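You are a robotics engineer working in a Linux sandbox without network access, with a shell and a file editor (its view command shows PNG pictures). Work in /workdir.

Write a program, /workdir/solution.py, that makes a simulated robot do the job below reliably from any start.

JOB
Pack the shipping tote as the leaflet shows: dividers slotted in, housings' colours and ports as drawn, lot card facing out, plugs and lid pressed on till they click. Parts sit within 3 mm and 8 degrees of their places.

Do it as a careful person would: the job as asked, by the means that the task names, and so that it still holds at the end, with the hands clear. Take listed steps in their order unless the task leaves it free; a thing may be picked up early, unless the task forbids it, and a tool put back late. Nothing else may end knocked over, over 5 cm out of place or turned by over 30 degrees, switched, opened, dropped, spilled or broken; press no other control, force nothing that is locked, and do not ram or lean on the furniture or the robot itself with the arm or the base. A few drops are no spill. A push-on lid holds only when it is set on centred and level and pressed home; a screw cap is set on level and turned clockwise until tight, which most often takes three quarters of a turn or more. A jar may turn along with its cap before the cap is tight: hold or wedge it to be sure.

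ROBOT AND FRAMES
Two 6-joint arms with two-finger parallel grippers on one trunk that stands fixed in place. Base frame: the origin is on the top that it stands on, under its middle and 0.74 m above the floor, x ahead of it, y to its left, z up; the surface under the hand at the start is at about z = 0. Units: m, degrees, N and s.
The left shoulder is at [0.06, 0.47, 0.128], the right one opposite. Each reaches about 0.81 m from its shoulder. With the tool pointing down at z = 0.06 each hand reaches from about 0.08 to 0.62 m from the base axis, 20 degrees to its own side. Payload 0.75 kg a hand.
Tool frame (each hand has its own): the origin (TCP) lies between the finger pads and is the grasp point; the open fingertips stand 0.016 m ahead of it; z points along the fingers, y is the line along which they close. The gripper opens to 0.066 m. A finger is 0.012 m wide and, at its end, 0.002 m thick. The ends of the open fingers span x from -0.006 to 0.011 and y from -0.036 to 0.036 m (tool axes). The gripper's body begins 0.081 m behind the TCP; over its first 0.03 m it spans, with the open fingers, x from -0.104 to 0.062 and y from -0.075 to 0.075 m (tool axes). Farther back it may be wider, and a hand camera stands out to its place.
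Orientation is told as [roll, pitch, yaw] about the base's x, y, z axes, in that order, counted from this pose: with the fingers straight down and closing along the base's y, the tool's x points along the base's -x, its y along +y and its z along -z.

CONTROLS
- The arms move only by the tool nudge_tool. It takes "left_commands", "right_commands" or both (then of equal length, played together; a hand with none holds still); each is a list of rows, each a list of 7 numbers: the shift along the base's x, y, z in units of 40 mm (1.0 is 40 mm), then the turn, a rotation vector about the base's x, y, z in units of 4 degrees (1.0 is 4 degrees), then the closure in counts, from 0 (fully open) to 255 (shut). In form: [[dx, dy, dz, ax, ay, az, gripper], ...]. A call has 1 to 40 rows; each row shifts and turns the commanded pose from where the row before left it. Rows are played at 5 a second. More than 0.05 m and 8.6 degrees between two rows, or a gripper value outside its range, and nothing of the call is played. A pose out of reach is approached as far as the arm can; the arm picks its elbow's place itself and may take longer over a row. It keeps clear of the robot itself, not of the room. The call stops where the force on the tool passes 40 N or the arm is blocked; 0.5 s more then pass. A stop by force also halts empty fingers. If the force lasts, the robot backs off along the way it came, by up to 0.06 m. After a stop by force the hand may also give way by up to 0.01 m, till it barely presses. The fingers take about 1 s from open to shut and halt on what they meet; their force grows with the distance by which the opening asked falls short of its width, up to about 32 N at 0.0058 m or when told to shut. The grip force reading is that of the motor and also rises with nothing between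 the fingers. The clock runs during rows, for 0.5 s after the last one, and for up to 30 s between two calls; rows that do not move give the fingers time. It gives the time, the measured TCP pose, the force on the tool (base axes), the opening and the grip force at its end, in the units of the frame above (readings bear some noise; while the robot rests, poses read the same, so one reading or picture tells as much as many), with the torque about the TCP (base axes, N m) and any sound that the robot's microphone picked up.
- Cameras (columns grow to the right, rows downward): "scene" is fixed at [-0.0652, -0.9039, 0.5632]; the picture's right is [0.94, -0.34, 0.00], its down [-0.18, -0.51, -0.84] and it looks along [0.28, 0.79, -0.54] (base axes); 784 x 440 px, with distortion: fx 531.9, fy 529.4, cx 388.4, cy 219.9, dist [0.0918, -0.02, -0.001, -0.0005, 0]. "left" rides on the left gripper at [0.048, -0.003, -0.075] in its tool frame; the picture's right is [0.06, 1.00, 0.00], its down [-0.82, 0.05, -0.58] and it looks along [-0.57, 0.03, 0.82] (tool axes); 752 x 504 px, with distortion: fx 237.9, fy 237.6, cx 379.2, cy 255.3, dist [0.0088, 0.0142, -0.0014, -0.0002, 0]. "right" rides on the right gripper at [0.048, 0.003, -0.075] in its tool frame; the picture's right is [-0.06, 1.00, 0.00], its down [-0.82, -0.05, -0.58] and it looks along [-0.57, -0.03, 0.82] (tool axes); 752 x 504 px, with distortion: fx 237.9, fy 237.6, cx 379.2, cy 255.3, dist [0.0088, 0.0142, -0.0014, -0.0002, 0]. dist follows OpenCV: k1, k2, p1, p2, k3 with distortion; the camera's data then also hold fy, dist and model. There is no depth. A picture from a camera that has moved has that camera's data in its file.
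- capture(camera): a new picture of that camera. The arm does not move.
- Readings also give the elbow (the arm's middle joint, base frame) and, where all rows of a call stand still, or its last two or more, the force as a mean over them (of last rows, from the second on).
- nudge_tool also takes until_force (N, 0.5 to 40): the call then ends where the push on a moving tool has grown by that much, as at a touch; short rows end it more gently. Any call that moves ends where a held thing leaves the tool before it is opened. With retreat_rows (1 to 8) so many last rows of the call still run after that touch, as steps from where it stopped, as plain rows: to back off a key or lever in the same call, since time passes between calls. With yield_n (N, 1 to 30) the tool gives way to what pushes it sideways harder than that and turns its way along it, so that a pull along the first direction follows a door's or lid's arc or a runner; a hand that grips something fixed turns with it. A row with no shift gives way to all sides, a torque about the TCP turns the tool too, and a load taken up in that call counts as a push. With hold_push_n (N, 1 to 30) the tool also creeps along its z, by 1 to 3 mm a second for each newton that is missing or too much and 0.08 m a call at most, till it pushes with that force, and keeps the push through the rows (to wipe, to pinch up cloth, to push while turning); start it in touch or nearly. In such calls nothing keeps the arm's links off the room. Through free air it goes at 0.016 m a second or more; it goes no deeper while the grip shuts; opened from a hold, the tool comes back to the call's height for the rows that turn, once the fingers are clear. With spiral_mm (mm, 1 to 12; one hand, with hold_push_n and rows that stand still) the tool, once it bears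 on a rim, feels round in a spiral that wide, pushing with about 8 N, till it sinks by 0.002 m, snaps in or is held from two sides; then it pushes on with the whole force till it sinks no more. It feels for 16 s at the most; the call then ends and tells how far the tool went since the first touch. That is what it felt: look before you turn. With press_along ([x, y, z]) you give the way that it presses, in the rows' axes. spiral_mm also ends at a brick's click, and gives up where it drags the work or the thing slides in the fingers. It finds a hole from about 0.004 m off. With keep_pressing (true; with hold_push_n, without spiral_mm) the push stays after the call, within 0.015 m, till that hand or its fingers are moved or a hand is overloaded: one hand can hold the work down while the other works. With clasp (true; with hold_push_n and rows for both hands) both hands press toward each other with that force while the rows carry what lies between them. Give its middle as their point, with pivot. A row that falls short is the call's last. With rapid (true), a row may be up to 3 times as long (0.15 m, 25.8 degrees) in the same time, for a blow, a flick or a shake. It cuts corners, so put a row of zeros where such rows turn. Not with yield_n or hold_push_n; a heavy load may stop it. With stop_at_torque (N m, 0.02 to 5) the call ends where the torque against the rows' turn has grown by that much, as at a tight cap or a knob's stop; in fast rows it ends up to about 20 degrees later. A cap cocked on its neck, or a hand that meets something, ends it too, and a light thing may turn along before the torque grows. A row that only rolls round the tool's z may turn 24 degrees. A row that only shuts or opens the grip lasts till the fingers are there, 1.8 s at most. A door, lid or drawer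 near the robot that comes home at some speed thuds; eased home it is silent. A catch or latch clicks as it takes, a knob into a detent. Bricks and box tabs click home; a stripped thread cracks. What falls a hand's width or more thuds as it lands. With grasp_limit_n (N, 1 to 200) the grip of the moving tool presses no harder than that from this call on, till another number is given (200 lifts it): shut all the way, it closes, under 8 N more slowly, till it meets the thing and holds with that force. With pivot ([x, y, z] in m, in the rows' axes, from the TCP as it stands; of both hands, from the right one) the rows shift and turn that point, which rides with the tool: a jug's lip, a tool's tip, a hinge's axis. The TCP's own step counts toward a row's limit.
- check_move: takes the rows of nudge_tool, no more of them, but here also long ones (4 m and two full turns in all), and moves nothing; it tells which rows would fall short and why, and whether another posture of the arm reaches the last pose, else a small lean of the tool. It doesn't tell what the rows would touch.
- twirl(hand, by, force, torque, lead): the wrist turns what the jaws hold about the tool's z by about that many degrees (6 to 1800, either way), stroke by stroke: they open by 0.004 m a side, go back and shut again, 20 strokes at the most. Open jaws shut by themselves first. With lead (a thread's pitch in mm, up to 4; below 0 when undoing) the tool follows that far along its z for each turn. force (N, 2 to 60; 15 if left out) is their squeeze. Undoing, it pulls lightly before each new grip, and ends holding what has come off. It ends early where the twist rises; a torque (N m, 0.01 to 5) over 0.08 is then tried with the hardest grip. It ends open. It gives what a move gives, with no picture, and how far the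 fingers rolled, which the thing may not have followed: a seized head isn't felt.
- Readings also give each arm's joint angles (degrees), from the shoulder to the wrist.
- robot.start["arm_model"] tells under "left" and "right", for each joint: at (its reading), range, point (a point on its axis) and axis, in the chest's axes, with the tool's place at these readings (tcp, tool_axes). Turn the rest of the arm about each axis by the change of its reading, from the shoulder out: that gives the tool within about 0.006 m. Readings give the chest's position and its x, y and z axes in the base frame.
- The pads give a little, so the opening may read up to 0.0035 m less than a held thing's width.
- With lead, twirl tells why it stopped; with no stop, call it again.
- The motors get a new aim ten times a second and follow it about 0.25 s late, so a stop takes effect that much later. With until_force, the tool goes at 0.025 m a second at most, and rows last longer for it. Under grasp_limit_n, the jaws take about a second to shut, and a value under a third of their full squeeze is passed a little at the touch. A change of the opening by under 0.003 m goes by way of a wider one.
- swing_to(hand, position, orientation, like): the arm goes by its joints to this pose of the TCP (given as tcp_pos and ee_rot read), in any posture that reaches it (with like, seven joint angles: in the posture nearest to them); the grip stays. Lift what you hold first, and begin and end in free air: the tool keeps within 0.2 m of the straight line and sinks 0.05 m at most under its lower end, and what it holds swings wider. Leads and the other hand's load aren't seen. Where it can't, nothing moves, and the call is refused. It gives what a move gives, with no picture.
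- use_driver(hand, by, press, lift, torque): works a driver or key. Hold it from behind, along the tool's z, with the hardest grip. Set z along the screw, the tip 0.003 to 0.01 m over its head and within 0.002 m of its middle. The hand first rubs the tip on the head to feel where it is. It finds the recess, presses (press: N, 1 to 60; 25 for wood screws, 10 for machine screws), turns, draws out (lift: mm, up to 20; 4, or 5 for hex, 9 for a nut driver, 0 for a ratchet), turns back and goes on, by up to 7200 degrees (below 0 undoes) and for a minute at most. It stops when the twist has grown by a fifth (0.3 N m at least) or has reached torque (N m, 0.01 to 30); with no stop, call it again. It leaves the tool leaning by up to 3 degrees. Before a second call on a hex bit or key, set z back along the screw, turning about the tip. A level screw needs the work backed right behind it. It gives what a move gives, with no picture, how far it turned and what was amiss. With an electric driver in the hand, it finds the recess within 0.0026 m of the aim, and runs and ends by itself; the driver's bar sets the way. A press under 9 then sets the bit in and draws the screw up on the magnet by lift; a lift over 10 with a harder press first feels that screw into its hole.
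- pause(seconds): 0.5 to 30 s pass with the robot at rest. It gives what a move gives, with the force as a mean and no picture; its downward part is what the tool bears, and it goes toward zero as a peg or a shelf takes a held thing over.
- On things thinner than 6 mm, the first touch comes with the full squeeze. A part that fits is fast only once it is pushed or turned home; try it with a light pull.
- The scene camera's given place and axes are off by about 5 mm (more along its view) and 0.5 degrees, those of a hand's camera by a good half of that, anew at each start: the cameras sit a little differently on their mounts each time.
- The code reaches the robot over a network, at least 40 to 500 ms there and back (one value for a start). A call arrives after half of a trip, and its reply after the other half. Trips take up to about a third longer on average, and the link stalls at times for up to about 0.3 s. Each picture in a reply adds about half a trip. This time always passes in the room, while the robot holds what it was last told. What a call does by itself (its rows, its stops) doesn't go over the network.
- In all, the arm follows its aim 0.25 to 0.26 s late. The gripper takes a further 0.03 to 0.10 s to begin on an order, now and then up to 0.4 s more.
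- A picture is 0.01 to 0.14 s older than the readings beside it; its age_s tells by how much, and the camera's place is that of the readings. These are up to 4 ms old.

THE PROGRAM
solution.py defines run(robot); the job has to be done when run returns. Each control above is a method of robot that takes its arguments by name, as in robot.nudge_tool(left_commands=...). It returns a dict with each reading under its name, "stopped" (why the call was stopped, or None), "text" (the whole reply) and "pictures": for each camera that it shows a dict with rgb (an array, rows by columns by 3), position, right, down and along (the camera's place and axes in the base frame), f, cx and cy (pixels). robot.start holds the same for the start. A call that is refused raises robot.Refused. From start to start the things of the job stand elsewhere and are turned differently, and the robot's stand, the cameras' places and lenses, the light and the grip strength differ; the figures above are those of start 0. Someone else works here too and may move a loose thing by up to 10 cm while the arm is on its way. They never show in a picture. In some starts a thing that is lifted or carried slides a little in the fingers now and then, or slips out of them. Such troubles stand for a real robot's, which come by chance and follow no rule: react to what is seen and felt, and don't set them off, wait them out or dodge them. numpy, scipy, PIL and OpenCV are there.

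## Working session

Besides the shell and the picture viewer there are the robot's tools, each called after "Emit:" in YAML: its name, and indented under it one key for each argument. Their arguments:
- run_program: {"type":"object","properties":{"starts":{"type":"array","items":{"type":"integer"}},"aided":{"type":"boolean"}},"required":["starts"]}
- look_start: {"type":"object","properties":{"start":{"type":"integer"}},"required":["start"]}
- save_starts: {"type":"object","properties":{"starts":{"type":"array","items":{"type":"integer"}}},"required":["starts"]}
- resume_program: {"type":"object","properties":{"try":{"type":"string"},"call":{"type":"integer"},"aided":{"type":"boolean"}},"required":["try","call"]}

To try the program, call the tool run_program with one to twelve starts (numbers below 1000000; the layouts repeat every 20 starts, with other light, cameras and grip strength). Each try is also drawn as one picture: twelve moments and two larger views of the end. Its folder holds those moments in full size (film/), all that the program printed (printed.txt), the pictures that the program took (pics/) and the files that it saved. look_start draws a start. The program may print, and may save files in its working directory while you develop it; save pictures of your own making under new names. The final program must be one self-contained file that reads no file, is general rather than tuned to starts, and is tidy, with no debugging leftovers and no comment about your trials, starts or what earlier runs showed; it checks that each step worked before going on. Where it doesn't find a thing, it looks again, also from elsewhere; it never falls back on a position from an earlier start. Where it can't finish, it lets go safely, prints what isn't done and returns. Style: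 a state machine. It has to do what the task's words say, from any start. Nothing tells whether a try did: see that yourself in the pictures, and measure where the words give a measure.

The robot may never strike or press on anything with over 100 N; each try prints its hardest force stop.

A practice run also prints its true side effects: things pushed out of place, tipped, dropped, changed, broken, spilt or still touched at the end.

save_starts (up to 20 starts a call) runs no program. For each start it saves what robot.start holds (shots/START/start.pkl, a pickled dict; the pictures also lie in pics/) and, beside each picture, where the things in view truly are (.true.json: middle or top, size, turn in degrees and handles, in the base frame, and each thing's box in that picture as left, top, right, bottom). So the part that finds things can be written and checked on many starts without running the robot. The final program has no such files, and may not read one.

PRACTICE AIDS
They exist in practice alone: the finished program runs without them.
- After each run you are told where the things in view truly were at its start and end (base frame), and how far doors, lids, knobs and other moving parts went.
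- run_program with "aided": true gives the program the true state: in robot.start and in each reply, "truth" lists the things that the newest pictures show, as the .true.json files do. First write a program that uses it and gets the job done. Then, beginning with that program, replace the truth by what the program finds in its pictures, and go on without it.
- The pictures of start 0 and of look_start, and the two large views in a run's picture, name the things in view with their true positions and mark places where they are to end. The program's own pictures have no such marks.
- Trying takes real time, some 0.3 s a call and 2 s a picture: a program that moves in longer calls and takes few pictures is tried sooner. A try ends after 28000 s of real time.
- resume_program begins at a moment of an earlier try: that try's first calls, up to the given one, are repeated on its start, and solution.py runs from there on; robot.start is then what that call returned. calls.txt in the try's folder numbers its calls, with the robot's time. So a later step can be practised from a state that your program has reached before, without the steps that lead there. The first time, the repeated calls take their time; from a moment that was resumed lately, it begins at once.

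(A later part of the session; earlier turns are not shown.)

```bash
cd /workdir && cat src/50_arm.py && cat dev/wrap.py dev/x4.py dev/rp.py && cat dev/k14.py dev/wb.py
```

```text
# ---------------------------------------------------------------------- arms

SHOULDERS = {"left": np.array([0.06, 0.47, 0.128]), "right": np.array([0.06, -0.47, 0.128])}
WIDEST = 0.066


class Trouble(Exception):
    """A move or a check went wrong, so the step has to be taken up anew."""


@dataclass(eq=False)
class Load(Thing):
    """A part in the hand: its pose in tool axes, that pose's covariance and the opening."""
    doubt: np.ndarray = None
    width: float = 0.0


def camera_pose(picture):
    return frame(np.c_[picture["right"], picture["down"], picture["along"]], picture["position"])


class Arm:
    """Moves one arm by its joints and makes up for their friction.

    A joint stays put until its command is PLAY ahead of it; its slack, from -1 to 1,
    tells how much of that play is taken up, and on which side.
    """
    LOW = np.array([-170, -100, 26, -150, 8, -172]) * DEG
    HIGH = np.array([170, 68, 172, 150, 123, 172]) * DEG
    PLAY = np.array([0.15, 0.72, 0.27, 0.13, 0.15, 0.12]) * DEG
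    STIFFNESS = np.array([43, 265, 227, 78, 37, 10])
    SAG = np.array([0, 0, 0.3, 0, 0, 0]) * DEG
    FRICTION = 1.7

    def __init__(self, robot, name, calibration):
        self.robot, self.name, self.calibration = robot, name, calibration
        self.shoulder = SHOULDERS[name]
        self.clicks = 0
        self.mishaps = []
        self._read(robot.start)
        self.aim = self.q - self.SAG
        self.asked_opening = WIDEST
        picture = robot.start["pictures"][name]
        self.given_mount = inverse(forward(self.shoulder, self.q)) @ camera_pose(picture)
        self.mount = self.given_mount
        self.held = None

    def _read(self, reply):
        angles = Rotation.from_euler("xyz", reply[f"{self.name}_ee_rot"], degrees=True)
        pose = frame(angles.as_matrix(), reply[f"{self.name}_tcp_pos"]) @ DOWNWARD
        self.q = backward(self.shoulder, pose)
        self.opening = reply[f"{self.name}_width"]
        self.squeeze = reply[f"{self.name}_grip_force"]
        self.force = np.array(reply[f"{self.name}_wrist_force"])
        self.clicks += any(sound in reply.get("text", "") for sound in ("click", "snap"))

    @property
    def tool(self):
        return self.calibration.tool(self.name, self.q)

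    @property
    def solids(self):
        tool = self.tool
        return [(tool, solid) for solid in HAND_SOLIDS + finger_solids(self.opening)]

    @property
    def slack(self):
        return np.clip((self.aim + self.SAG - self.q) / self.PLAY, -1, 1)

    @property
    def lost_load(self):
        return bool(self.held) and (self.opening < 0.45 * self.held.width or self.squeeze < 2)

    @property
    def moment(self):
        """How hard the tool pushes down, as a torque at the shoulder."""
        return self.force[2] * length(self.tool[:2, 3] - self.shoulder[:2])

    @property
    def touches(self):
        return self.moment > self.FRICTION

    @property
    def burdened(self):
        return self.moment < -1.3 * self.FRICTION

    def posture(self, pose):
        return self.calibration.posture(self.name, pose)

    def nearest(self, pose, margin=0.0):
        """The posture for a pose, with the tool leaning where the arm is too short for it."""
        axis = unit(np.cross(pose[:3, 2], pose[:3, 3] - self.shoulder))
        for angle in np.arange(40) * DEG:
            q = self.posture(turned_about(pose, pose[:3, 3], axis * angle))
            if q[2] > self.LOW[2] + margin:
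                break
        return np.clip(q, self.LOW, self.HIGH)

    def mishaps_near(self, q):
        return sum(abs(q - posture).max() < 10 * DEG for posture in self.mishaps)

    def allows(self, q):
        return bool((q > self.LOW).all() and (q < self.HIGH).all()) and self.mishaps_near(q) < 2

    def _play(self, aims, **options):
        """Takes the command through these postures; tells why it stopped, if it did."""
        closure = float(np.clip(255 * (1 - self.asked_opening / WIDEST), 0, 255))
        rows = []
        for aim in aims:
            step = difference(forward(self.shoulder, aim), forward(self.shoulder, self.aim))
            count = int(max(length(step[:3]) / 0.049, length(step[3:]) / (8.5 * DEG))) + 1
            rows += [np.r_[step[:3] / 0.04 / count, step[3:] / (4 * DEG) / count,
                           closure].tolist()] * count
            self.aim = aim
        for first in range(0, len(rows), 40):
            commands = {f"{self.name}_commands": rows[first:first + 40]}
            try:
                reply = self.robot.nudge_tool(**commands, **options)
            except self.robot.Refused as refusal:
                self.aim = self.q - self.SAG
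                raise Trouble(f"the {self.name} arm refused a move: {refusal}") from refusal
            self._read(reply)
            stopped = reply["stopped"] or "out of reach" in reply["text"] and "it fell short"
            if stopped:
                self.aim = self.q - self.SAG
            if self.lost_load:
                raise Trouble(f"the {self.held.shape.name} slipped out of the fingers")
            if stopped:
                return stopped
        return None

    def _paced(self, postures, speed):
        """A posture for each row along a way, slower at its ends."""
        way = np.vstack([self.q] + [np.linspace(a, b, 5)[1:]
                                    for a, b in zip([self.q] + postures, postures)])
        poses = [forward(self.shoulder, q) for q in way]
        steps = np.array([difference(b, a) for a, b in zip(poses, poses[1:])])
        rows = np.maximum(length(steps[:, :3]) * 5 / speed, length(steps[:, 3:]) / (7.5 * DEG))
        done = np.r_[0, np.cumsum(rows + 1e-9)]
        shares = np.cumsum([0.4] + [1] * int(done[-1] + 0.2) + [0.4])
        return np.array([np.interp(shares / shares[-1] * done[-1], done, joint)
                         for joint in way.T]).T

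    def follow(self, postures, speed=0.2, relaxed=False):
        """Moves freely through postures, given as the joints are to read."""
        slack = np.where(relaxed, 0, self.slack)
        start, last, aims = self.q, self.q, []
        for q in self._paced(list(postures), speed):
            slack = np.clip(slack + (q - last) / (0.04 * DEG), -1, 1)
            aims.append(q - self.SAG + slack * self.PLAY)
            last = q
        stopped = self._play(aims + aims[-1:])
        if stopped:
            self.mishaps.append(last)
            raise Trouble(f"the {self.name} arm was stopped: {stopped}")
        stuck = (self.q - start) * slack < 0.04 * DEG
        self.aim = self.q - self.SAG + np.where(stuck, self.slack, slack) * self.PLAY

    def line(self, start, goal):
        """Postures along the straight way between two poses."""
        step = difference(goal, start)
        shares = np.linspace(0, 1, int(length(step[:3]) / 0.02) + 2)[1:]
        return [self.nearest(shift(*step[:3] * s) @ turned_about(start, start[:3, 3], step[3:] * s))
                for s in shares]

    def move(self, goal, speed=0.1):
        self.follow(self.line(self.tool, goal), speed)

    def miss(self, goal, point):
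        """How far a point of the tool has yet to go, and the tool to turn."""
        return difference(goal @ shift(*point), self.tool @ shift(*point))

    def _nudged(self, goal, point, height):
        """A posture that brings a point of the tool to its goal, if need be by a slight lean.

        The heavy joints move in jerks, so they stay as they are while the wrist can
        make up for them and the point is within that height of its goal.
        """
        miss = self.miss(goal, point)
        wrist = self.miss(goal, (0, 0, -HAND))
        out = unit(self.tool[:2, 3] - self.shoulder[:2])
        stretch = abs(wrist[:2] @ out) > 3 * MM
        swing = abs(wrist[:2] @ (-out[1], out[0])) > 3 * MM
        free = np.array([swing, stretch or abs(miss[2]) > height, stretch, True, True, True])
        weights = np.array([1, 1, free[1], 0.01, 0.01, 0.2])
        rates = jacobian(self.shoulder, backward(self.shoulder, self.tool), point)[:, free]
        q = self.q.copy()
        step = 0.75 * np.linalg.lstsq(weights[:, None] * rates, weights * miss, rcond=None)[0]
        q[free] += step / max(abs(step).max() / (8 * DEG), 1)
        return np.clip(np.where(abs(q - self.q) > 0.035 * DEG, q, self.q), self.LOW, self.HIGH)

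    def settle(self, goal, point=(0, 0, 0), across=0.8 * MM, height=1.5 * MM, twist=DEG, tries=6):
        """Works a point of the tool to its goal, within these tolerances, or to a touch."""
        for _ in range(tries):
            miss = self.miss(goal, point)
            if length(miss[:3]) > 0.04:
                raise Trouble(f"the {self.name} hand is far from where it should be")
            if self.touches and miss[2] < 0:
                return
            if (length(miss[:2]) < across and abs(miss[2]) < height and abs(miss[5]) < twist
                    and length(miss[3:5]) < 1.5 * DEG):
                return
            self.follow([self._nudged(goal, point, height)], 0.025)

    def grip(self, opening):
        self.asked_opening = opening
        self._play([self.aim] * 2)

    def dipped(self, q, depth):
        """The posture that is so much lower by the shoulder joint alone."""
        return q - np.eye(6)[1] * depth / jacobian(self.shoulder, q)[2, 1]

    def undipped(self, goal, depth):
        """The pose from which a dip of this depth leads to a goal."""
        return self.calibration.tool(self.name, self.dipped(self.posture(goal), -depth))

    def dip(self, depth):
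        """Goes down a little by one joint, so that the others' friction has no say."""
        self.follow([self.dipped(self.q, depth)], 0.02, relaxed=np.arange(6) != 1)

    def touch_down(self, depth):
        """Dips by up to this depth, and stays in light touch with what it meets."""
        floor = self.tool[2, 3] - depth
        for _ in range(6):
            if not self.touches and self.tool[2, 3] > floor + 0.5 * MM:
                self.dip(min(self.tool[2, 3] - floor, 2 * MM))
        if self.touches:
            self.ease(self.force[2] - 2)

    def roll_to(self, angle):
        """Turns the last joint alone to a reading."""
        for _ in range(2):
            if abs(self.q[5] - angle) > 0.4 * DEG:
                self.follow([np.r_[self.q[:5], angle]])

    def push(self, newtons, point, depth):
        """Bears straight down with a point of the tool, on what may give way by a depth."""
        torques = -newtons * jacobian(self.shoulder, backward(self.shoulder, self.tool), point)[2]
        lead = torques / self.STIFFNESS + np.sign(torques) * self.PLAY * np.eye(6)[1]
        pushing = self.dipped(self.q, depth) - self.SAG + lead
        self._play([*np.linspace(self.aim, pushing, 7)[1:], pushing])
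        self._play(np.linspace(self.aim, self.q - self.SAG, 4)[1:])

    def bear(self, newtons, depth, **options):
        """Creeps down, for long enough to go so deep, until the tool pushes with this force."""
        rows = 6 + int(max(depth, 0) / 0.0024)
        self._play([self.aim] * rows, hold_push_n=newtons, press_along=[0, 0, -1], **options)
        self.aim = self.q - self.SAG

    def press(self, newtons, depth, **options):
        self.bear(newtons, depth, **options)
        self.ease(max(self.force[2] - 2, 0))

    def wipe(self, step, newtons):
        """Goes level by a step, in short rows, while it pushes down with this force."""
        goal = self.tool[:3, 3] + step
        for _ in range(2):
            rest, start = (goal - self.tool[:3, 3]) * (1, 1, 0), forward(self.shoulder, self.aim)
            shares = np.r_[0, 0, np.linspace(0, 1, int(length(rest) / 0.004) + 2)]
            self._play([backward(self.shoulder, shift(*rest * share) @ start) for share in shares],
                       hold_push_n=newtons, press_along=[0, 0, -1])

    def ease(self, newtons):
        """Takes back the lead of the command that a push has left."""
        rest = self.aim
        self.aim = rest - newtons * jacobian(self.shoulder, self.q)[2] / self.STIFFNESS
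        self._play([rest])

import pickle as _pk,time as _tm,sys as _sy,traceback as _tb,os as _os
np.set_printoptions(precision=1,suppress=True,linewidth=200)
U=np.array([1e3,1e3,1e3,57.3,57.3,57.3])
class Rec:
    def __init__(s,r):
        s.r=r;s.start=r.start;s.Refused=r.Refused;s.n=0;s.t=0;s.f=open('rec.pkl','wb');s.dump('start',{},r.start)
    def dump(s,m,k,r):
        r=dict(r);r['pictures']={c:{a:b for a,b in p.items() if a!='rgb'} for c,p in r.get('pictures',{}).items()};_pk.dump((m,k,r),s.f);s.f.flush()
    def __getattr__(s,m):
        def f(**k):
            if s.n>G.get('cap',1050): raise RuntimeError('cap')
            r=getattr(s.r,m)(**k);s.n+=1;s.t=r.get('time_s',s.t);s.dump(m,k,r)
            x=[l for l in r['text'].split('\n') if not l.startswith(('left_','right_','time_s','chest','left joints','right joints','stops so far'))]
            if x and m!='capture': log('   TEXT',x)
            return r
        return f
G={}
def log(*a): print('%3d'%G['r'].n,*a,file=G['f'],flush=True)
def hook(cls,name,after=None,before=None):
    f=getattr(cls,name)
    def g(s,*a,**k):
        if before: before(s,*a,**k)
        r=f(s,*a,**k)
        if after: after(s,r,*a,**k)
        return r
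    setattr(cls,name,g)
def _fit(s,r,e,g,*a,**k): G['fit']=(r,g);G['view']=s
hook(View,'fit',_fit)
def _learn(s,sl,m,d,f): G['inn']=(f,as_step(inverse(s.tote)@f.pose)*U)
hook(Calibration,'learn',None,_learn)
hook(Scene,'track_tote',lambda s,r,arm,*a,**k:log('  tote',arm.name,*(('%.2f %d'%(G['inn'][0].share,G['inn'][0].count),G['inn'][1]) if r else ('FAIL %.2f %d'%(G['fit'][0].share,G['fit'][0].count),))))
def desc(t): return '%s(%d,%d,%d y%d%s)'%(t.shape.name[:4],*(t.middle*1e3),heading(t.pose)/DEG,'' if t.upright else ' FALLEN')
def run(robot):
    rp=type(robot).__name__=='Replay';G['r']=robot if rp else Rec(robot);G['f']=robot.out if rp else open('log.txt','w');t=_tm.process_time()
    try: main(G['r'])
    except Exception as e:
        if rp: raise
        log(_tb.format_exc(limit=-3));print('CRASH',repr(e))
    log('cpu %.0f'%(_tm.process_time()-t))
def rel(s,arm):
    "held part relative to its place, tote axes"
    p=G['p']
    if not arm.held or not p.leg.final: return ''
    t=nearest_alike(p.place.shape,p.target,p.leg.target);d=difference(arm.tool@arm.held.pose,t);R=p.scene.tote[:3,:3].T
    return np.r_[R@d[:3],R@d[3:]]*U
def _play(s,r,aims,**k):
    if _sy._getframe(2).f_code.co_name=='push': k='push'
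    x=rel(None,s)
    if len(x) and length(x[:2])<15: log('    at',x,'F',s.force,'w%.1f'%(s.opening*1e3),k or '')
hook(Arm,'_play',_play)
def _fl(tag):
    def f(s,r,*a,**k):
        fit,g=G['fit'];log('  ',tag,*[x.name for x in a if isinstance(x,Arm)][-1:],'%.2f %d'%(fit.share,fit.count),as_step(inverse(g)@fit.pose)*U,'' if r else 'FAIL')
    return f
hook(Handler,'measure',_fl('measure'));hook(Handler,'measure_held',_fl('held'));hook(Handler,'measure_packed',_fl('packed'));hook(Packer,'verify',lambda s,r,pl,*a:log('CHECK',r,len(pl)));hook(Packer,'sits',lambda s,r,pl,v:r or log('   notsits',pl.shape.name,pl.pose[:2,3]*1e3));hook(Handler,'seat',lambda s,r,*a,**k:log('  SEAT',r,k))
hook(Surveyor,'examine',lambda s,r,sh,spot,*a:log('EXAMINE',spot*1e3,r and desc(s.scene.loose[-1])))
hook(Scene,'remember',lambda s,r,t:G['p'].prepared and log('   remember',desc(t),'unsure'*bool(t.unsure)))
hook(Arm,'grip',lambda s,r,o:o==0 and log('   grip %.1f'%(s.opening*1e3)))
def _ch(p,r):
    l=p.leg
    if r is State.DRAG: log('NOTE drag',(l.target-l.source)[:2,3]*1e3)
    if r is State.CHOOSE: log('NOTE noplan')
    if r is State.PICK: log('CHOOSE t=%d'%G['r'].t,desc(p.part),p.place.pose[:2,3]*1e3,l.arm.name,'cost %.1f'%l.cost,'lean %d'%(np.arccos(-(l.target@l.grasp)[2,2]*.999999)/DEG+.5),'' if l.final else 'RELAY','PASS' if l.taker else '')
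hook(Packer,'carry',lambda p,r:log('NOTE carry',r.name,p.leg.arm.name[0],'%.1f'%p.leg.cost))
hook(Packer,'choose',_ch)
hook(Packer,'prepare',lambda p,r:log(*map(desc,p.scene.loose+p.scene.wood+[p.scene.leaflet])))
_bm=best_match
def best_match(v,t,*a):
    r=_bm(v,t,*a);G['fit']=(r,t.pose);return r
import builtins as _b
def print(*a,**k):
    if k: _b.print(*a,**k)
    else:
        log('PRINT',*a)
        if not a[0].split()[0].endswith(':') and type(G['r']).__name__!='Replay': _b.print(a[0][:70])
def main(robot):
    p=G['p']=Packer(robot);p.run()
hook(Handler,'observe',lambda s,r,*a:r or log('NOTE unobserved'))
hook(Handler,'read_card',lambda s,r,*a:log('NOTE read'))
_whm=wood_has_moved
def wood_has_moved(b,a):
    r=_whm(b,a);log('NOTE wood' if r else '   wood',*['%d:%.2f'%(len(p),b.share(a.locate(p[::9],WOOD_HEIGHT),TABLE)) for p in a.blobs(WOOD,5000,opened=5,closed=15)]);return r
import io as _io
_OBJ=list(PARTS)+[TOTE,LEAFLET,WALL]+list(chain(*STEPS))
class _Pk(_pk.Pickler):
    def persistent_id(s,o):
        if o is G['r']: return -1
        if isinstance(o,(Shape,Place)): return next((i for i,x in enumerate(_OBJ) if x is o),None)
        if isinstance(o,type) and globals().get(o.__name__) is o and o.__module__==__name__: return o.__name__
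class _Un(_pk.Unpickler):
    def persistent_load(s,i): return globals()[i] if isinstance(i,str) else G['r'] if i<0 else _OBJ[i]
def _snap(p):
    if type(G['r']).__name__=='Replay': return
    b=_io.BytesIO();_Pk(b).dump(p)
    with open('snap.pkl','ab') as f: _pk.dump((G['r'].n,b.getvalue()),f)
hook(Packer,'choose',None,_snap)
def main(robot):
    if G.get('snap'):
        p=G['p']=_Un(_io.BytesIO(G['snap'])).load();Packer.prepare=lambda s:State.CHOOSE
    else: p=G['p']=Packer(robot)
    p.run()
"""Offline replay of a recorded run."""
import sys,pickle,glob,re,io,cv2,numpy as np
sys.path[:0]=['/workdir/dev','/workdir']
def recs(run):
    f=open(f'/workdir/runs/{run}/rec.pkl','rb');L=[]
    while True:
        try: L.append(pickle.load(f))
        except EOFError: return L
def picfiles(run):
    return sorted(glob.glob(f'/workdir/runs/{run}/pics/*.png'),key=lambda f:int(f.split('/')[-1].split('_')[0]))
class End(BaseException): pass
class Replay:
    class Refused(Exception): pass
    def __init__(s,run,out=None,until=10**9):
        s.L=recs(run);s.n=0;s.out=out or sys.stdout;s.until=until;s.t=0
        F=picfiles(run);s.F=[f for f in F if '/000_' not in f];s.k=0
        s.start=s.L[0][2]
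        for c,p in s.start['pictures'].items(): p['rgb']=cv2.imread(f'/workdir/runs/{run}/pics/000_{c}.png')[:,:,::-1]
    def __getattr__(s,m):
        def f(**k):
            if s.n+1>=len(s.L) or s.n>=s.until: raise End()
            s.n+=1;mm,kk,r=s.L[s.n]
            if mm!=m or (m=='capture' and kk!=k): print('DIVERGED at',s.n,m,mm);raise End()
            r=dict(r);r['pictures']={c:dict(p) for c,p in r['pictures'].items()};s.t=r.get('time_s',s.t)
            if m=='capture':
                for c,p in r['pictures'].items():
                    assert s.F[s.k].endswith(c+'.png'),(s.F[s.k],c);p['rgb']=cv2.imread(s.F[s.k])[:,:,::-1];s.k+=1
            return r
        return f
def load(path='/workdir/solution.py'):
    import types
    m=types.ModuleType('sol');sys.modules['sol']=m;exec(compile(open(path).read(),path,'exec'),m.__dict__)
    m.VIEWS={}
    i=m.View.__init__
    def init(s,p,*a,**k): i(s,p,*a,**k);s.rgb=p['rgb'];s.n=m.G['r'].n;m.VIEWS[s.n]=s if m.KEEP(s.n) else None
    m.View.__init__=init;m.KEEP=lambda n:True
    return m
def snaps(run):
    import os
    L=[];p=f'/workdir/runs/{run}/snap.pkl'
    if not os.path.exists(p): return L
    f=open(p,'rb')
    while True:
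        try: L.append(pickle.load(f))
        except EOFError: return L
def replay(m,run,until=10**9,out=None,since=None):
    m.VIEWS.clear();r=Replay(run,out or io.StringIO(),until)
    S=[s for s in snaps(run) if s[0]<(since or 0)]
    if S: r.n,m.G['snap']=S[-1];r.k=sum(l[0]=='capture' for l in r.L[:r.n+1])
    try: m.run(r)
    except End: pass
    return m.G.get('p')
def gam(a,g=0.7): return (255*(a/255.)**g).astype(np.uint8)
def show(m,v,things=(),s=1,g=.7,dim=True):
    im=gam(np.ascontiguousarray(v.rgb[:,:,::-1]),g)
    if dim: im[v.free==0]=im[v.free==0]//3*2
    im=cv2.resize(im,None,fx=s,fy=s,interpolation=cv2.INTER_CUBIC)
    for t in things:
        pose=t.pose;seen,outward=v._visible(t.shape.edges,pose,[(None,b) for b in t.shape.solids]+list(getattr(t,'screens',[])))
        if len(seen)<2: continue
        at=seen['at'];P=lambda x:v.project(m.apply(pose,x));px=P(at);n=m.unit(P(at+1e-5*seen['run'])-px)[:,::-1]*(1,-1)
        n*=np.sign(((P(at+1e-5*outward)-px)*n).sum(1))[:,None]
        gaps,found=v._match(seen,px,n,np.full(len(px),2.5))
        for p,gp,f in zip(px,gaps,found):
            cv2.circle(im,tuple((((p+.5)*s-.5)*16).astype(int).tolist()),14 if s<2 else 24,(0,0,255) if not f else (0,255,0) if abs(gp)<1.1 else (0,255,255) if gp>0 else (255,128,0),-1,cv2.LINE_AA,4)
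    return im
def zoom(m,v,things,out=420,margin=15,g=.7,on=None):
    px=np.clip(v.project(things[0].corners if on is None else on),0,v.size);c=(px.min(0)+px.max(0))/2;r=(px.max(0)-px.min(0)).max()/2+margin;s=min(out/(2*r),6)
    im=show(m,v,things,s,g);return cv2.getRectSubPix(im,(out,out),tuple(((c+.5)*s).tolist()))
from mont import mont
def fits(run,ns,out=330,path=None,m=None,tote=False,margin=15):
    "zoomed pictures of the part fits made at these calls"
    m=m or load(path or f'/workdir/runs/{run}/solution.py');m.KEEP=lambda n:False;ims=[];lab=[];f=m.View.fit
    def g(v,edges,guess,cov,screens=(),*a,**k):
        r=f(v,edges,guess,cov,screens,*a,**k)
        sh=[s for s in m.PARTS+((m.TOTE,) if tote else ()) if s.edges is edges]
        if v.n in ns and sh:
            t=m.Thing(sh[0],r.pose);t.screens=screens;ims.append(zoom(m,v,[t],out,margin));lab.append('%d %.2f'%(v.n,r.share))
        return r
    m.View.fit=g
    try: replay(m,run,max(ns))
    except m.Trouble: pass
    m.View.fit=f
    return ims,lab
def pic(run,n):
    L=recs(run);F=[f for f in picfiles(run) if '/000_' not in f];assert L[n][0]=='capture'
    return gam(cv2.imread(F[sum(l[0]=='capture' for l in L[:n])]))
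def truth(L,n,*names,ymax=0.2):
    return ' | '.join('%s %s y%d t%d z%s'%(t['name'].split()[0],np.rint(np.array(t['centre'])*1e3).astype(int),t['yaw'],t['tilt'],np.rint(np.array(t['foot_top_z'])*1e3).astype(int)) for t in L[n][2].get('truth',[]) if any(x in t["name"] for x in names) and t["centre"][1]<ymax)
def loadrun(run,new=False):
    "the run's own program, or the present source with the run's dev part"
    s=open(f'/workdir/runs/{run}/solution.py').read().replace("'unsure'*t.unsure","'unsure'*bool(t.unsure)")
    if new: s=open('/workdir/dev/core.py').read()+s[s.index('import pickle as _pk'):]
    open('/tmp/sol_%s.py'%run,'w').write(s);return load('/tmp/sol_%s.py'%run)
def state(run,n,new=False,keep=None):
    "replays up to call n and what the program then computes"
    m=loadrun(run,new);m.KEEP=lambda k:k in (keep or (n,));return m,replay(m,run,n,since=min(keep or (n,)))
def overlay(run,n,s=1):
    m,p=state(run,n);v=m.VIEWS[n];sc=p.scene
    return show(m,v,[m.Thing(m.TOTE,sc.tote)]+[a.held.within(a.tool) for a in sc.arms if a.held],s)
def patch(m,*names):
    "take these functions (or Class.method) from the present source"
    import core as C,inspect,textwrap
    for nm in names:
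        cls,_,nm=nm.rpartition('.');d={}
        exec(textwrap.dedent(inspect.getsource(getattr(getattr(C,cls) if cls else C,nm))),m.__dict__,d);setattr(getattr(m,cls) if cls else m,nm,d[nm])
# k14 RUN... : card fits in the tote against the truth
import sys;sys.path.insert(0,'/workdir/dev')
from rp import *
import pickle
np.set_printoptions(precision=1,suppress=True,linewidth=200)
ims=[];lab=[]
for run in sys.argv[1:]:
    L=recs(run);log=open('/workdir/runs/%s/log.txt'%run).read().split('\n')
    n0=[int(l.split()[0]) for l in log if 'CHOOSE' in l and ' lot ' in l][0]
    n1=[int(l.split()[0]) for l in log if 'CHOOSE' in l and ' lid' in l][0]
    m=loadrun(run);m.KEEP=lambda k:False;f=m.resting_match
    def h(v,t,c,screens):
        r=f(v,t,c,screens)
        if t.shape is m.CARD and sys._getframe(1).f_code.co_name=='measure_packed':
            T={t['name']:t for l in L[n0:v.n+1] for t in l[2].get('truth',[])};to=T['shipping tote'];a=np.radians(to['yaw'])
            y=np.array([-np.sin(a),np.cos(a),0])@(np.array(T['lot card']['centre'])-to['centre'])*1e3-8.9+80.2
            tote=m.G['p'].scene.tote;P=m.inverse(tote)@r.pose
            print(run[9:],v.n,'eye',m.apply(m.inverse(t.pose),v.eye)*1e3,'%.2f %.2f %d'%(r.share,r.weakest,r.count),r.good(),'top %.1f foot %.1f'%tuple(m.apply(P,[(0,0,.04),(0,0,0)])[:,1]*1e3+80.2),'TRUE mid %.1f tilt %d'%(y,T['lot card']['tilt']))
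            x=m.Thing(t.shape,r.pose);x.screens=screens;ims.append(zoom(m,v,[x],300,25));lab.append('%s %d %.2f %d'%(run[9:],v.n,r.share,r.count))
        return r
    m.resting_match=h;replay(m,run,n1,since=n0+1)
mont(ims[:30],6,'/workdir/v/m.png',1,lab[:30])
# table colour per run and camera: true (by geometry-free median of first pictures) against what the program takes
import sys;sys.path.insert(0,'/workdir/dev')
from rp import *
import core as C,json,os
rows=[]
seen=set()
for d in sorted(glob.glob('/workdir/runs/0[0-9][0-9]_start*'),reverse=True):
    st=int(d.split('start')[1].split('_')[0]) if d.split('start')[1].isdigit() else None
    if st is None or st in seen: continue
    F=sorted(glob.glob(d+'/pics/*.png'),key=lambda f:int(f.split('/')[-1].split('_')[0]))
    F=[f for f in F if '/000_' not in f]
    if len(F)<10 or int(F[0].split('/')[-1].split('_')[0])>8: continue
    seen.add(st)
    for cam in('left','right'):
        f=[x for x in F if x.endswith(cam+'.png')][0];rgb=cv2.GaussianBlur(cv2.imread(f)[:,:,::-1].astype(np.float32),(0,0),.9)+4
        r,b=np.log(rgb[...,0]/rgb[...,1]),np.log(rgb[...,2]/rgb[...,1]);ok=rgb[...,1]>60
        H,x,y=np.histogram2d(r[ok],b[ok],bins=60,range=[[-.6,.6],[-.6,.6]]);H=cv2.GaussianBlur(H,(0,0),1);i,j=np.unravel_index(H.argmax(),H.shape)
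        t=(abs(r-x[i]-.01)<.06)&(abs(b-y[j]-.01)<.06)&ok
        old=(abs(r+.15)<.1)&(abs(b+.22)<.11)&(rgb[...,1]>70)
        rows.append((st,cam,np.median(r[t]),np.median(b[t]),np.median(rgb[...,1][t]),t.mean(),old.mean(),np.median(r[old]) if old.any() else 9,np.median(b[old]) if old.any() else 9))
A=np.array([r[2:] for r in rows]);print(len(rows),'mean',A.mean(0).round(3),'sd',A.std(0).round(3),'min',A.min(0).round(2),'max',A.max(0).round(2))
for r in sorted(rows,key=lambda r:-abs(r[2]-r[7])-abs(r[3]-r[8]))[:14]: print(r[0],r[1],*['%.3f'%x for x in r[2:]])
```

```bash
cd /workdir && cat src/80_planner.py && cat ed.py
```

```text
# ------------------------------------------------------------------ planning

HOVER = 0.055
AWKWARD, DEAD_END = 8.0, 30.0

# An arm keeps these points of its hand at least so far from the axis of its own foot.
HAND_CORE = np.array([(0, 40, -94), (0, -40, -94), (0, 0, -196), (0, 0, -20)]) * MM
FOOT_ZONE = 0.135


def viewpoint(subject, azimuth, elevation, distance):
    """The tool pose that puts a subject in the part of the picture above the fingers."""
    return (shift(*subject) @ turn_z(azimuth) @ turn_y(elevation - 90 * DEG) @ shift(z=distance)
            @ turn_y(11 * DEG) @ DOWNWARD @ shift(-0.048, 0, 0.075))


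def bearing(arm, point):
    return np.arctan2(point[1] - arm.shoulder[1], point[0] - arm.shoulder[0])


@dataclass
class Leg:
    """One pick and place: the arm, the tool's pose on the part, and the part's two poses.

    It ends in the tote if it is final, in the other hand if it has a taker, else on the table.
    One that slides drags the part under the fingertips instead of lifting it.
    """
    arm: Arm
    shape: Shape
    grip: Grip
    grasp: np.ndarray
    cost: float
    source: np.ndarray
    target: np.ndarray = None
    final: bool = True
    taker: "Leg" = None
    slides: bool = False

    @property
    def in_place(self):
        """Whether the part is in its place already, and only wants pushing or straightening."""
        off = difference(self.source, self.target)
        if self.shape is CARD:
            return (self.final and length(off[:3] * (1, 1, 2)) < 7 * MM
                    and length(off[3:]) < 20 * DEG)
        return (self.final and self.shape in (PLUG, LID) and self.source[2, 2] > 0.98
                and length(off[:3] * (2, 2, 1)) < 7 * MM)


def grasps(shape, pace):
    """The ways to hold a shape, as a grip and the tool's pose in the shape's frame."""
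    for grip, spin, tilt in product(shape.grips, (0, np.pi), np.arange(-180, 180, pace) * DEG):
        if not (spin and shape.twins > 1 and grip.frame[2, 2] > 0.9):
            yield grip, (grip.frame @ turn_z(spin) @ turn_y(tilt) @ DOWNWARD
                         @ shift(*grip.depth * UP - FINGERTIP))


def apart(one, other):
    """Whether two hands can hold a part in these ways at the same time."""
    between = inverse(one.grasp) @ other.grasp
    if not -0.51 < between[2, 2] < 0.51:
        return False
    for pose, a, b in ((between, one, other), (inverse(between), other, one)):
        body, fingers = apply(pose, HAND_POINTS), apply(pose, finger_points(b.grip.width + 0.016))
        solids = [(np.eye(4), solid) for solid in HAND_SOLIDS + finger_solids(a.grip.width)]
        if clearance(fingers, solids) < 5 * MM or clearance(body, solids) < 0.02:
            return False
    return True


def room_for_fingers(pose, width, near):
    """How near the fingers come to anything; their very tips may touch."""
    return clearance(apply(raised(pose, 1.5 * MM), finger_points(width)), near)


def cheapest(legs):
    return min(filter(None, legs), key=lambda leg: leg.cost, default=None)


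class Planner:
    """Chooses grasps and ways on which the hands keep clear, and takes the arms along them."""

    def __init__(self, scene):
        self.scene = scene

    @staticmethod
    def home(arm):
        return arm.posture(standing(0.3, arm.shoulder[1] * 0.92, 0, 0.2) @ DOWNWARD)

    def room(self, arm, postures, solids):
        """How near the hand and its load come to anything, at each of these postures."""
        points = [HAND_POINTS, finger_points(arm.asked_opening)[::3]]
        if arm.held:
            points.append(apply(arm.held.pose, arm.held.shape.body.skeleton()))
        tools = [self.scene.calibration.tool(arm.name, q) for q in postures]
        swept = np.array([apply(tool, np.vstack(points)) for tool in tools])
        room = swept[..., 2].min(1)
        for pose, solid in solids:
            room = np.minimum(room, solid.distance(apply(inverse(pose), swept)).min(1))
        return room

    def _surroundings(self, arm):
        other = self.scene.other(arm)
        held = other.held.within(other.tool).solids if other.held else []
        return self.scene.obstacles() + [(other.tool, solid) for solid in HAND_SOLIDS] + held

    def route(self, arm, goal):
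        """Postures by which an arm gets to another without a touch; None if there are none."""
        solids = self._surroundings(arm)
        drawn_in = [np.r_[q[0], self.home(arm)[1:5], q[5]] for q in (arm.q, goal)]
        high = [arm.nearest(raised(self.scene.calibration.tool(arm.name, q), 0.05), 10 * DEG)
                for q in (arm.q, goal)]
        ends = self.room(arm, [arm.q, goal], solids).min()
        best, best_room = None, min(ends - 2 * MM, 6 * MM)
        for via in ([], high, drawn_in[:1], drawn_in[1:], drawn_in, [high[0], *drawn_in, high[1]]):
            way = [arm.q, *via, goal]
            steps = [np.linspace(a, b, int(abs((b - a) * (3, 3, 2, 1, 1, 1)).max() / 0.15) + 2)
                     for a, b in zip(way, way[1:])]
            room = self.room(arm, np.vstack(steps), solids).min()
            if room > min(ends - 2 * MM, 0.02):
                return way[1:]
            if room > best_room:
                best, best_room = way[1:], room
        return best

    def freer_roll(self, arm, angle):
        """The last joint's reading after a turn by this angle, to the side with more room."""
        postures = [arm.q + side * angle * np.eye(6)[5] for side in (1, -1)]
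        near = nearby(self._surroundings(arm), arm.tool[:3, 3], 0.3)
        return max(postures, key=lambda q: (arm.allows(q), clearance(
            apply(self.scene.calibration.tool(arm.name, q), HAND_POINTS), near)))[5]

    def withdraw(self, arm):
        """Lifts a hand that is down among the things."""
        for _ in range(2):
            if self.room(arm, [arm.q], self.scene.obstacles())[0] < 8 * MM:
                arm.move(raised(arm.tool, HOVER), 0.08)

    def go(self, arm, goal):
        """Takes an arm to a posture by a free route; tells if there is one."""
        self.withdraw(arm)
        if arm.held is None:
            arm.asked_opening = WIDEST
        route = self.route(arm, goal)
        if route:
            arm.follow(route)
        return bool(route)

    def present(self, arm, eye):
        """Rolls a hand, no more than it takes, so that the mark on its load faces an eye."""
        def cost(q):
            pose = self.scene.calibration.tool(arm.name, q) @ arm.held.pose
            facing = unit(apply(inverse(pose), eye)) @ arm.held.shape.mark.normal
            return 0.1 * abs(q[5] - arm.q[5]) - min(facing, 0.6)

        postures = [np.r_[arm.q[:5], roll] for roll in np.arange(-165, 166, 15) * DEG]
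        return any(self.go(arm, q) for q in sorted(postures, key=cost)[:6])

    def park(self, arm):
        home = self.home(arm)
        if abs(arm.q - home)[:5].max() > 8 * DEG and not self.go(arm, home):
            raise Trouble(f"the {arm.name} hand has no way back")

    def travel(self, arm, pose, alone=True):
        """Takes a hand to a pose, with the other one out of the way; tells if it could."""
        goal, other = arm.posture(pose), self.scene.other(arm)
        if not arm.allows(goal):
            return False
        if alone and other.tool[1, 3] * np.sign(other.shoulder[1]) < 0.36:
            self.park(other)
        return self.go(arm, goal)

    def view_from(self, arm, poses, alone=True, room=0.02):
        """Takes a hand to the first of these poses that is free."""
        solids = self.scene.obstacles() if alone else self._surroundings(arm)
        return any(arm.allows(arm.posture(pose))
                   and self.room(arm, [arm.posture(pose)], solids)[0] > room
                   and self.travel(arm, pose, alone) for pose in poses)

    def effort(self, arm, pose, width, near):
        """How awkward a tool pose and the way down to it are; infinite if impossible."""
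        wrist = pose[:3, 3] - HAND * pose[:3, 2] - arm.shoulder
        if pose[2, 2] > -np.cos(62 * DEG) or length(wrist) > UPPER_ARM + FOREARM + 0.02:
            return np.inf
        body, fingers = apply(pose, HAND_POINTS), apply(pose, finger_points(width))
        if body[:, 2].min() < 6 * MM or fingers[:, 2].min() < -MM:
            return np.inf
        low, high = arm.posture(pose), arm.posture(raised(pose, HOVER + 0.01))
        if not (arm.allows(low) and arm.allows(high) and abs(low[5]) < 166 * DEG):
            return np.inf
        body_room = min(clearance(np.vstack([body, body + HOVER * UP]), near), body[:, 2].min())
        finger_room = room_for_fingers(pose, width, near)
        foot_room = length((apply(pose, HAND_CORE) - arm.shoulder)[:, :2]).min() - FOOT_ZONE
        if body_room < 6 * MM or finger_room < -0.4 * MM or foot_room < 0:
            return np.inf
        lean = np.arccos(np.clip(-pose[2, 2], -1, 1))
        return ((lean / (25 * DEG)) ** 2 + (max(55 * DEG - high[2], 0) / (20 * DEG)) ** 2
                + 0.3 * (low[5] / np.pi) ** 2 + max(1 - body_room / 0.025, 0) * 3
                + max(1 - finger_room / 0.005, 0) * 2 + max(1 - finger_room / MM, 0) * 6
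                + max(1 - foot_room / 0.025, 0) * 6 + 4 * arm.mishaps_near(low))

    def picks(self, part, pace=15, near=None):
        """Legs, as yet without a target, for all ways to take a part; the easiest first."""
        if near is None:
            near = nearby(self.scene.obstacles(but=part), part.middle, 0.22)
        poses = part.shape.alike(part.levelled)
        legs = [cheapest(Leg(arm, part.shape, grip, grasp,
                             grip.cost + self.effort(arm, pose @ grasp, grip.width, near), pose)
                         for pose in poses)
                for arm, (grip, grasp) in product(self.scene.arms, grasps(part.shape, pace))]
        return sorted((leg for leg in legs if leg.cost < np.inf), key=lambda leg: leg.cost)

    def onto(self, part, picks, target, bound=np.inf):
        """The easiest of these picks that can end at a pose; None if none is under the bound."""
        near, best = nearby(self.scene.obstacles(but=part), target[:3, 3], 0.22), None
        for leg, pose in product(picks, part.shape.alike(target)):
            if leg.cost < bound:
                cost = leg.cost + self.effort(leg.arm, pose @ leg.grasp, leg.grip.width, near)
                if cost < bound:
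                    best, bound = replace(leg, cost=cost, target=pose), cost
        return best

    def free_places(self, part):
        """Places on the table with room for a part, those that both arms reach best first."""
        grid = np.array(list(product(np.arange(0.05, 0.55, 0.01), np.arange(-0.5, 0.5, 0.01),
                                     [0.012])))
        room = np.min([solid.distance(apply(inverse(pose), grid))
                       for pose, solid in self.scene.obstacles(but=part)], axis=0)
        room -= length(part.shape.body.half[:2])
        stretch = np.max([length((grid - arm.shoulder)[:, :2]) for arm in self.scene.arms], 0)
        wanted = 0.035 if part.upright else 0.14
        cost = np.where(room > 0.016, stretch + 3 * np.maximum(wanted - room, 0), np.inf)
        while cost.min() < np.inf:
            best = grid[np.argmin(cost)]
            yield standing(*best[:2])
            cost[length(grid - best) < 0.05] = np.inf

    @staticmethod
    def lays(shape, place, quarters):
        """A shape's poses on a place, so many quarter turns from upright."""
        turns = [motion(np.r_[0, 0, 0, shape.axle] * quarters * sense * np.pi / 2)
                 for sense in (1, -1)[:1 + (quarters == 1)]]
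        yaws = np.arange(0, 359 / (1 if quarters else shape.twins), 30) * DEG
        return [shape.resting(place @ turn_z(yaw), turn) for turn in turns for yaw in yaws]

    def relay(self, part, picks, target):
        """A leg that stands a part on the table, where it is best picked for its place."""
        finishes, best = self.picks(Thing(part.shape, target)), None
        for place in islice(self.free_places(part), 8):
            for halfway in self.lays(part.shape, place, 0):
                bound = best.cost if best else np.inf
                first = self.onto(part, picks, halfway, bound)
                second = first and self.onto(part, finishes, halfway, bound - first.cost)
                if first:
                    cost = first.cost + (second.cost if second else DEAD_END)
                    best = cheapest([best, replace(first, cost=cost, final=False)])
        return best

    def roll(self, part, picks):
        """A leg that lays a fallen part a quarter nearer to upright, or where that can be done."""
        quarters = max(round(np.arccos(np.clip(part.pose[2, 2], -1, 1)) / (np.pi / 2)), 1)
        for level, place in product(range(1, quarters + 1), islice(self.free_places(part), 6)):
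            legs = [self.onto(part, picks, pose) for pose in self.lays(part.shape, place, level)]
            for leg in sorted(filter(None, legs), key=lambda leg: leg.cost):
                near = nearby(self.scene.obstacles(but=part), place[:3, 3], 0.22)
                later = self.picks(Thing(part.shape, leg.target), 5, near)
                if any(self.onto(part, later, pose)
                       for pose in self.lays(part.shape, place, level - 1)):
                    return replace(leg, final=False)
        return None

    def meeting(self, giver, taker):
        """The giver's leg to where both hands hold the part at ease; None if there is none."""
        a, b = giver.grasp, taker.grasp
        up = -unit(a[:3, 2] + b[:3, 2])
        left = unit(b[:3, 2] - a[:3, 2]) * np.sign(giver.arm.shoulder[1])
        held = frame([np.cross(left, up), left, up]) @ shift(*-(a[:3, 3] + b[:3, 3]) / 2)
        height = 0.075 - Thing(giver.shape, held).corners[:, 2].min()
        legs, tote = [], Thing(TOTE, self.scene.tote)
        for x, y in product((0.17, 0.27), (-0.12, 0.0, 0.12)):
            near = nearby(self.scene.obstacles(), np.array([x, y, height]), 0.22)
            for yaw in (0, 25 * DEG, -25 * DEG):
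                part = Thing(giver.shape, standing(x, y, yaw, height) @ held)
                if clearance(apply(part.pose, part.shape.body.skeleton()), near) > 0.015:
                    cost = sum(leg.cost + self.effort(leg.arm, part.pose @ leg.grasp, 0.03, near)
                               for leg in (giver, taker))
                    cost += 2 * (tote.distance((x, y, 0)) < 0.03)
                    legs.append(replace(giver, cost=cost, target=part.pose, final=False,
                                        taker=taker))
        return cheapest(leg for leg in legs if leg.cost < np.inf)

    def pass_on(self, part, picks, target):
        """A leg that gives a part to the other hand, to be packed or given back in a new grasp."""
        def variants(legs):
            return [replace(leg, grasp=turn @ leg.grasp)
                    for leg in legs for turn in part.shape.alike(np.eye(4))]

        def pairs(givers, takers):
            return ((a, b) for a, b in sorted(product(givers, takers),
                                              key=lambda pair: pair[0].cost + pair[1].cost)
                    if a.arm is not b.arm and apart(a, b))

        def meetings(givers, takers):
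            return filter(None, (self.meeting(*pair) for pair in islice(pairs(givers, takers), 40)))

        finishes = variants(self.picks(Thing(part.shape, target)))
        leg = cheapest(islice(meetings(picks, finishes), 8))
        if leg:
            return leg
        helpers = variants(Leg(arm, part.shape, grip, grasp, 100 * grip.width, part.pose)
                           for arm in self.scene.arms for grip, grasp in grasps(part.shape, 45))
        return next((leg for giver, helper in pairs(picks, helpers)
                     if any(meetings([helper], finishes))
                     and (leg := self.meeting(giver, helper))), None)

    def drag(self, part):
        """A leg that slides a part to where it can be taken; None if there is none."""
        shape, near = part.shape, nearby(self.scene.obstacles(but=part), part.middle, 0.28)
        along = part.pose[:3, np.argmax(shape.body.half)]
        top = shape.body.crossing(shape.body.middle, part.pose[2, :3], 0)[1]
        on_top = standing(*part.middle[:2], np.arctan2(along[0], -along[1]), part.middle[2] + top)
        grip = Grip(inverse(part.pose) @ on_top, min(shape.body.half.max() - 0.008, 0.04), 0.0)
        presses = self.picks(Thing(replace(shape, grips=[grip], twins=1), part.pose), 15, near)
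        skin = apply(part.pose, shape.body.skeleton(0.006)) + 2 * MM * UP
        for far, way in product((0.012, 0.025, 0.04, 0.06), compass(16)):
            step = far * (on_top[:3, :3] @ way)
            swept = np.vstack([skin + share * step for share in np.arange(1, 0, -2 * MM / far)])
            if clearance(swept, near) < min(clearance(skin, near), 0) - 0.5 * MM:
                continue
            moved, beyond = part.within(shift(*step)), shift(*1.25 * step) @ part.pose
            able = (leg for leg in presses
                    if self.effort(leg.arm, beyond @ leg.grasp, grip.width, near) < np.inf)
            leg = next(able, None)
            if leg and any(pick.cost < AWKWARD for pick in self.picks(moved, 15, near)):
                return replace(leg, target=beyond, slides=True)
        return None

    def put_aside(self, part, hold):
        """A leg that lays a held part on the table, turned as it is."""
        places = islice(self.free_places(part), 20)
        turn = frame(hold.source[:3, :3])
        legs = (self.onto(part, [hold], raised(part.shape.resting(place @ turn_z(yaw), turn), drop))
                for drop, place, yaw in product((0, 0.02), places, np.arange(4) * 90 * DEG))
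        return next((replace(leg, final=False) for leg in legs if leg), None)

    def fish_out(self, part):
        """A leg that takes a part by whatever can be got at, and lays it aside."""
        shape = part.shape
        any_way = replace(shape, grips=[*shape.grips, *shape.nips],
                          twins=36 if shape is PLUG else shape.twins)
        legs = (self.put_aside(part, replace(leg, shape=shape))
                for leg in self.picks(Thing(any_way, part.pose), 5)[:8])
        return next(filter(None, legs), None)

    def plan(self, part, picks, target):
        """The next leg of a part's way to its place; None if there is none."""
        direct = self.onto(part, picks, target)
        if direct and direct.cost < AWKWARD or not picks:
            return direct
        if part.shape.axle is None:
            return direct or self.pass_on(part, picks, target)
        relay = self.relay(part, picks, target)
        if relay and not (direct and part.upright and direct.cost < relay.cost + 3):
            return relay
        return direct or self.roll(part, picks)
import glob
def path(p): return glob.glob('/workdir/src/'+p+'*')[0] if not p.startswith('/') else p
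def sub(p,*prs):
    p=path(p);s=open(p).read()
    for a,b in zip(prs[::2],prs[1::2]):
        assert s.count(a)==1,(p,a,s.count(a));s=s.replace(a,b)
    open(p,'w').write(s)
def cut(p,a,b,new):
    "replace from a up to (not including) b"
    p=path(p);s=open(p).read();assert s.count(a)==1,(a,s.count(a));i=s.index(a);j=s.index(b,i+len(a)) if b else len(s)
    open(p,'w').write(s[:i]+new+s[j:])
```

```bash
cd /workdir && for r in 65 68 67; do echo == $r; n=$(grep -n 'CHOOSE.* lid' runs/038_start$r/log.txt | head -1 | cut -d: -f1); tail -n +$n runs/038_start$r/log.txt | grep -v '    at \|TEXT' | cut -c1-130 | sed -n 14,48p; done
```

```text
== 65
556   SEAT True {'feel': False}
560   tote left FAIL 0.00 0
560   tote left FAIL 0.00 0
560   tote left FAIL 0.00 0
560   tote left FAIL 0.00 0
563   tote left FAIL 0.00 0
563   tote left FAIL 0.00 0
563   tote left FAIL 0.00 0
563   tote left FAIL 0.00 0
566   tote right FAIL 0.92 36
566   tote right FAIL 0.92 36
566   tote right FAIL 0.90 37
566   tote right FAIL 0.92 36
569   tote left 0.94 78 [ 0.4 -0.9 -0.  -0.  -0.   0.2]
569    packed 0.97 77 [-0.2  0.2  0.1  0.  -0.1 -0. ] 
569    notsits lot card [  0.  -80.2]
571   tote left FAIL 0.91 31
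571   tote left FAIL 0.88 30
571   tote left FAIL 0.88 30
571   tote left FAIL 0.91 31
574   tote right FAIL 0.00 0
574   tote right FAIL 0.00 0
574   tote right FAIL 0.00 0
574   tote right FAIL 0.00 0
577   tote left FAIL 0.00 0
577   tote left FAIL 0.00 0
577   tote left FAIL 0.00 0
577   tote left FAIL 0.00 0
580   tote right FAIL 0.00 0
580   tote right FAIL 0.00 0
580   tote right FAIL 0.00 0
580   tote right FAIL 0.00 0
583   tote left FAIL 0.00 0
583   tote left FAIL 0.00 0
583   tote left FAIL 0.00 0
== 68
538   SEAT True {'feel': False}
542   tote left FAIL 0.00 0
542   tote left FAIL 0.00 0
542   tote left FAIL 0.00 0
542   tote left FAIL 0.00 0
545   tote left FAIL 0.00 0
545   tote left FAIL 0.00 0
545   tote left FAIL 0.00 0
545   tote left FAIL 0.00 0
548   tote right 0.81 60 [ 1.6 -0.1  0.3 -0.1 -0.1  0. ]
548    packed 0.98 117 [-1.2  0.3 -0.5  0.2  0.  -0. ] 
548    notsits lot card [  0.  -80.2]
551   tote left FAIL 0.56 19
551   tote left FAIL 0.56 19
551   tote left FAIL 0.59 20
551   tote left FAIL 0.56 19
554   tote right FAIL 0.55 49
554   tote right FAIL 0.57 47
554   tote right FAIL 0.58 49
554   tote right FAIL 0.55 49
557   tote left FAIL 0.00 0
557   tote left FAIL 0.00 0
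557   tote left FAIL 0.00 0
557   tote left FAIL 0.00 0
560   tote right FAIL 0.51 26
560   tote right FAIL 0.48 26
560   tote right FAIL 0.52 28
560   tote right FAIL 0.51 26
563   tote left FAIL 0.81 17
563   tote left FAIL 0.83 19
563   tote left FAIL 0.83 19
563   tote left FAIL 0.81 17
566   tote right FAIL 0.86 36
566   tote right FAIL 0.83 20
566   tote right FAIL 0.83 19
== 67
547   tote right 0.78 257 [-0.7  0.3 -0.5  0.   0.  -0. ]
547    held right 0.54 59 [  5.6   0.3 -12.2   0.3  -7.6  -0. ] FAIL
548    held left 1.00 81 [-0.1  0.   0.  -0.  -0.  -0. ] 
550   tote right FAIL 0.57 170
550   tote right FAIL 0.62 178
550   tote right FAIL 0.62 177
550   tote right FAIL 0.57 170
550    held right 0.74 51 [ 0.3  0.1  0.5  0.2  0.  -0.1] 
551    held left 1.00 81 [-0.2  0.  -0.3 -0.1 -0.1  0.1] 
562   SEAT True {'feel': False}
566   tote left FAIL 0.00 0
566   tote left FAIL 0.00 0
566   tote left FAIL 0.00 0
566   tote left FAIL 0.00 0
569   tote left FAIL 0.00 0
569   tote left FAIL 0.00 0
569   tote left FAIL 0.00 0
569   tote left FAIL 0.00 0
572   tote right FAIL 0.00 0
572   tote right FAIL 0.00 0
572   tote right FAIL 0.00 0
572   tote right FAIL 0.00 0
575   tote left 0.93 70 [-0.1 -0.1  0.  -0.1 -0.   0.1]
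575    packed 1.00 85 [ 0.   0.3  0.1  0.  -0.  -0.2] 
575    notsits lot card [  0.  -80.2]
577   tote left FAIL 0.71 24
577   tote left FAIL 0.71 24
577   tote left FAIL 0.57 21
577   tote left FAIL 0.71 24
580   tote right FAIL 0.04 2
580   tote right FAIL 0.45 43
580   tote right FAIL 0.44 43
580   tote right FAIL 0.04 2
583   tote left FAIL 0.00 0
583   tote left FAIL 0.00 0
```

```bash
cd /workdir && cat > dev/k15.py <<'EOF'
# k15 RUN... : after the lid is verified, what each later view says of the card without tracking
import sys;sys.path.insert(0,'/workdir/dev')
from rp import *
np.set_printoptions(precision=1,suppress=True,linewidth=200)
ims=[];lab=[]
for run in sys.argv[1:]:
    L=recs(run);log=open('/workdir/runs/%s/log.txt'%run).read().split('\n')
    n0=[int(l.split()[0]) for l in log if 'CHOOSE' in l and ' lid' in l][0]
    n1=[int(l.split()[0]) for l in log if 'CHECK' in l and int(l.split()[0])>n0][0]
    m=loadrun(run);m.KEEP=lambda k:False;f=m.Scene.follow_tote;st={'lid':False};s0=m.Packer.sits
    def sits(p,place,v):
        r=s0(p,place,v)
        if r and place.shape is m.LID: st['lid']=True
        return r
    m.Packer.sits=sits
    def h(sc,arm,v):
        if st['lid']:
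            p=m.G['p'];pl=m.CARD_PLACE;t=m.Thing(m.CARD,pl.pose)
            aside=abs(m.unit(m.apply(m.inverse(sc.tote@pl.pose),v.eye))[1])
            ok=p.handler.measure_packed(v,t);fit=m.G['fit'][0]
            print(run[9:],v.n,arm.name,'aside %.2f'%aside,ok,'%.2f %d'%(fit.share,fit.count),'top',(m.apply(t.pose,(0,0,.04))-m.apply(pl.pose,(0,0,.04)))*1e3)
            if aside<.6: x=t.within(sc.tote);x.screens=sc.tote_solids(but=sc.filled[pl]);ims.append(zoom(m,v,[x],300,25));lab.append('%s %d'%(run[9:],v.n))
        return f(sc,arm,v)
    m.Scene.follow_tote=h;replay(m,run,n1,since=n0+1)
mont(ims[:24],6,'/workdir/v/m.png',1,lab[:24])
EOF
rm -f v/m.png; time python3 dev/k15.py 038_start6{0,2,3,5,6,7,8,9}
```

```text
65 571 left aside 0.16 True 0.94 34 top [-0.5  0.2 -0.6]
65 574 right aside 0.31 True 0.94 31 top [-0.6  0.5 -0.2]
65 577 left aside 0.53 True 1.00 42 top [-1.1 -0.1  0.4]
65 580 right aside 0.33 True 0.97 29 top [-0.9  0.3 -0.4]
65 583 left aside 0.79 False 0.00 0 top [0. 0. 0.]
65 586 right aside 0.80 False 0.00 0 top [0. 0. 0.]
67 577 left aside 0.16 True 0.92 49 top [-0.7 -0.3  0.3]
67 580 right aside 0.35 True 1.00 35 top [-0.9 -0.4 -0.1]
67 583 left aside 0.52 True 0.97 35 top [-1.3 -0.4  0.3]
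67 586 right aside 0.34 True 1.00 37 top [-1.1 -0.8 -0.2]
67 589 left aside 0.76 False 0.00 0 top [0. 0. 0.]
67 592 right aside 0.48 False 0.00 0 top [0. 0. 0.]
68 551 left aside 0.21 True 0.91 48 top [-0.7 -0.   0.3]
68 554 right aside 0.19 True 0.98 43 top [-1.7 -0.2 -0.4]
68 557 left aside 0.54 True 1.00 33 top [-1.8 -0.4  0.7]
68 560 right aside 0.26 True 0.90 37 top [-1.2 -0.6 -0.4]
68 563 left aside 0.80 False 0.00 0 top [0. 0. 0.]
68 566 right aside 0.80 False 0.00 0 top [0. 0. 0.]
real	0m29.850s
user	0m29.637s
sys	0m0.248s
```

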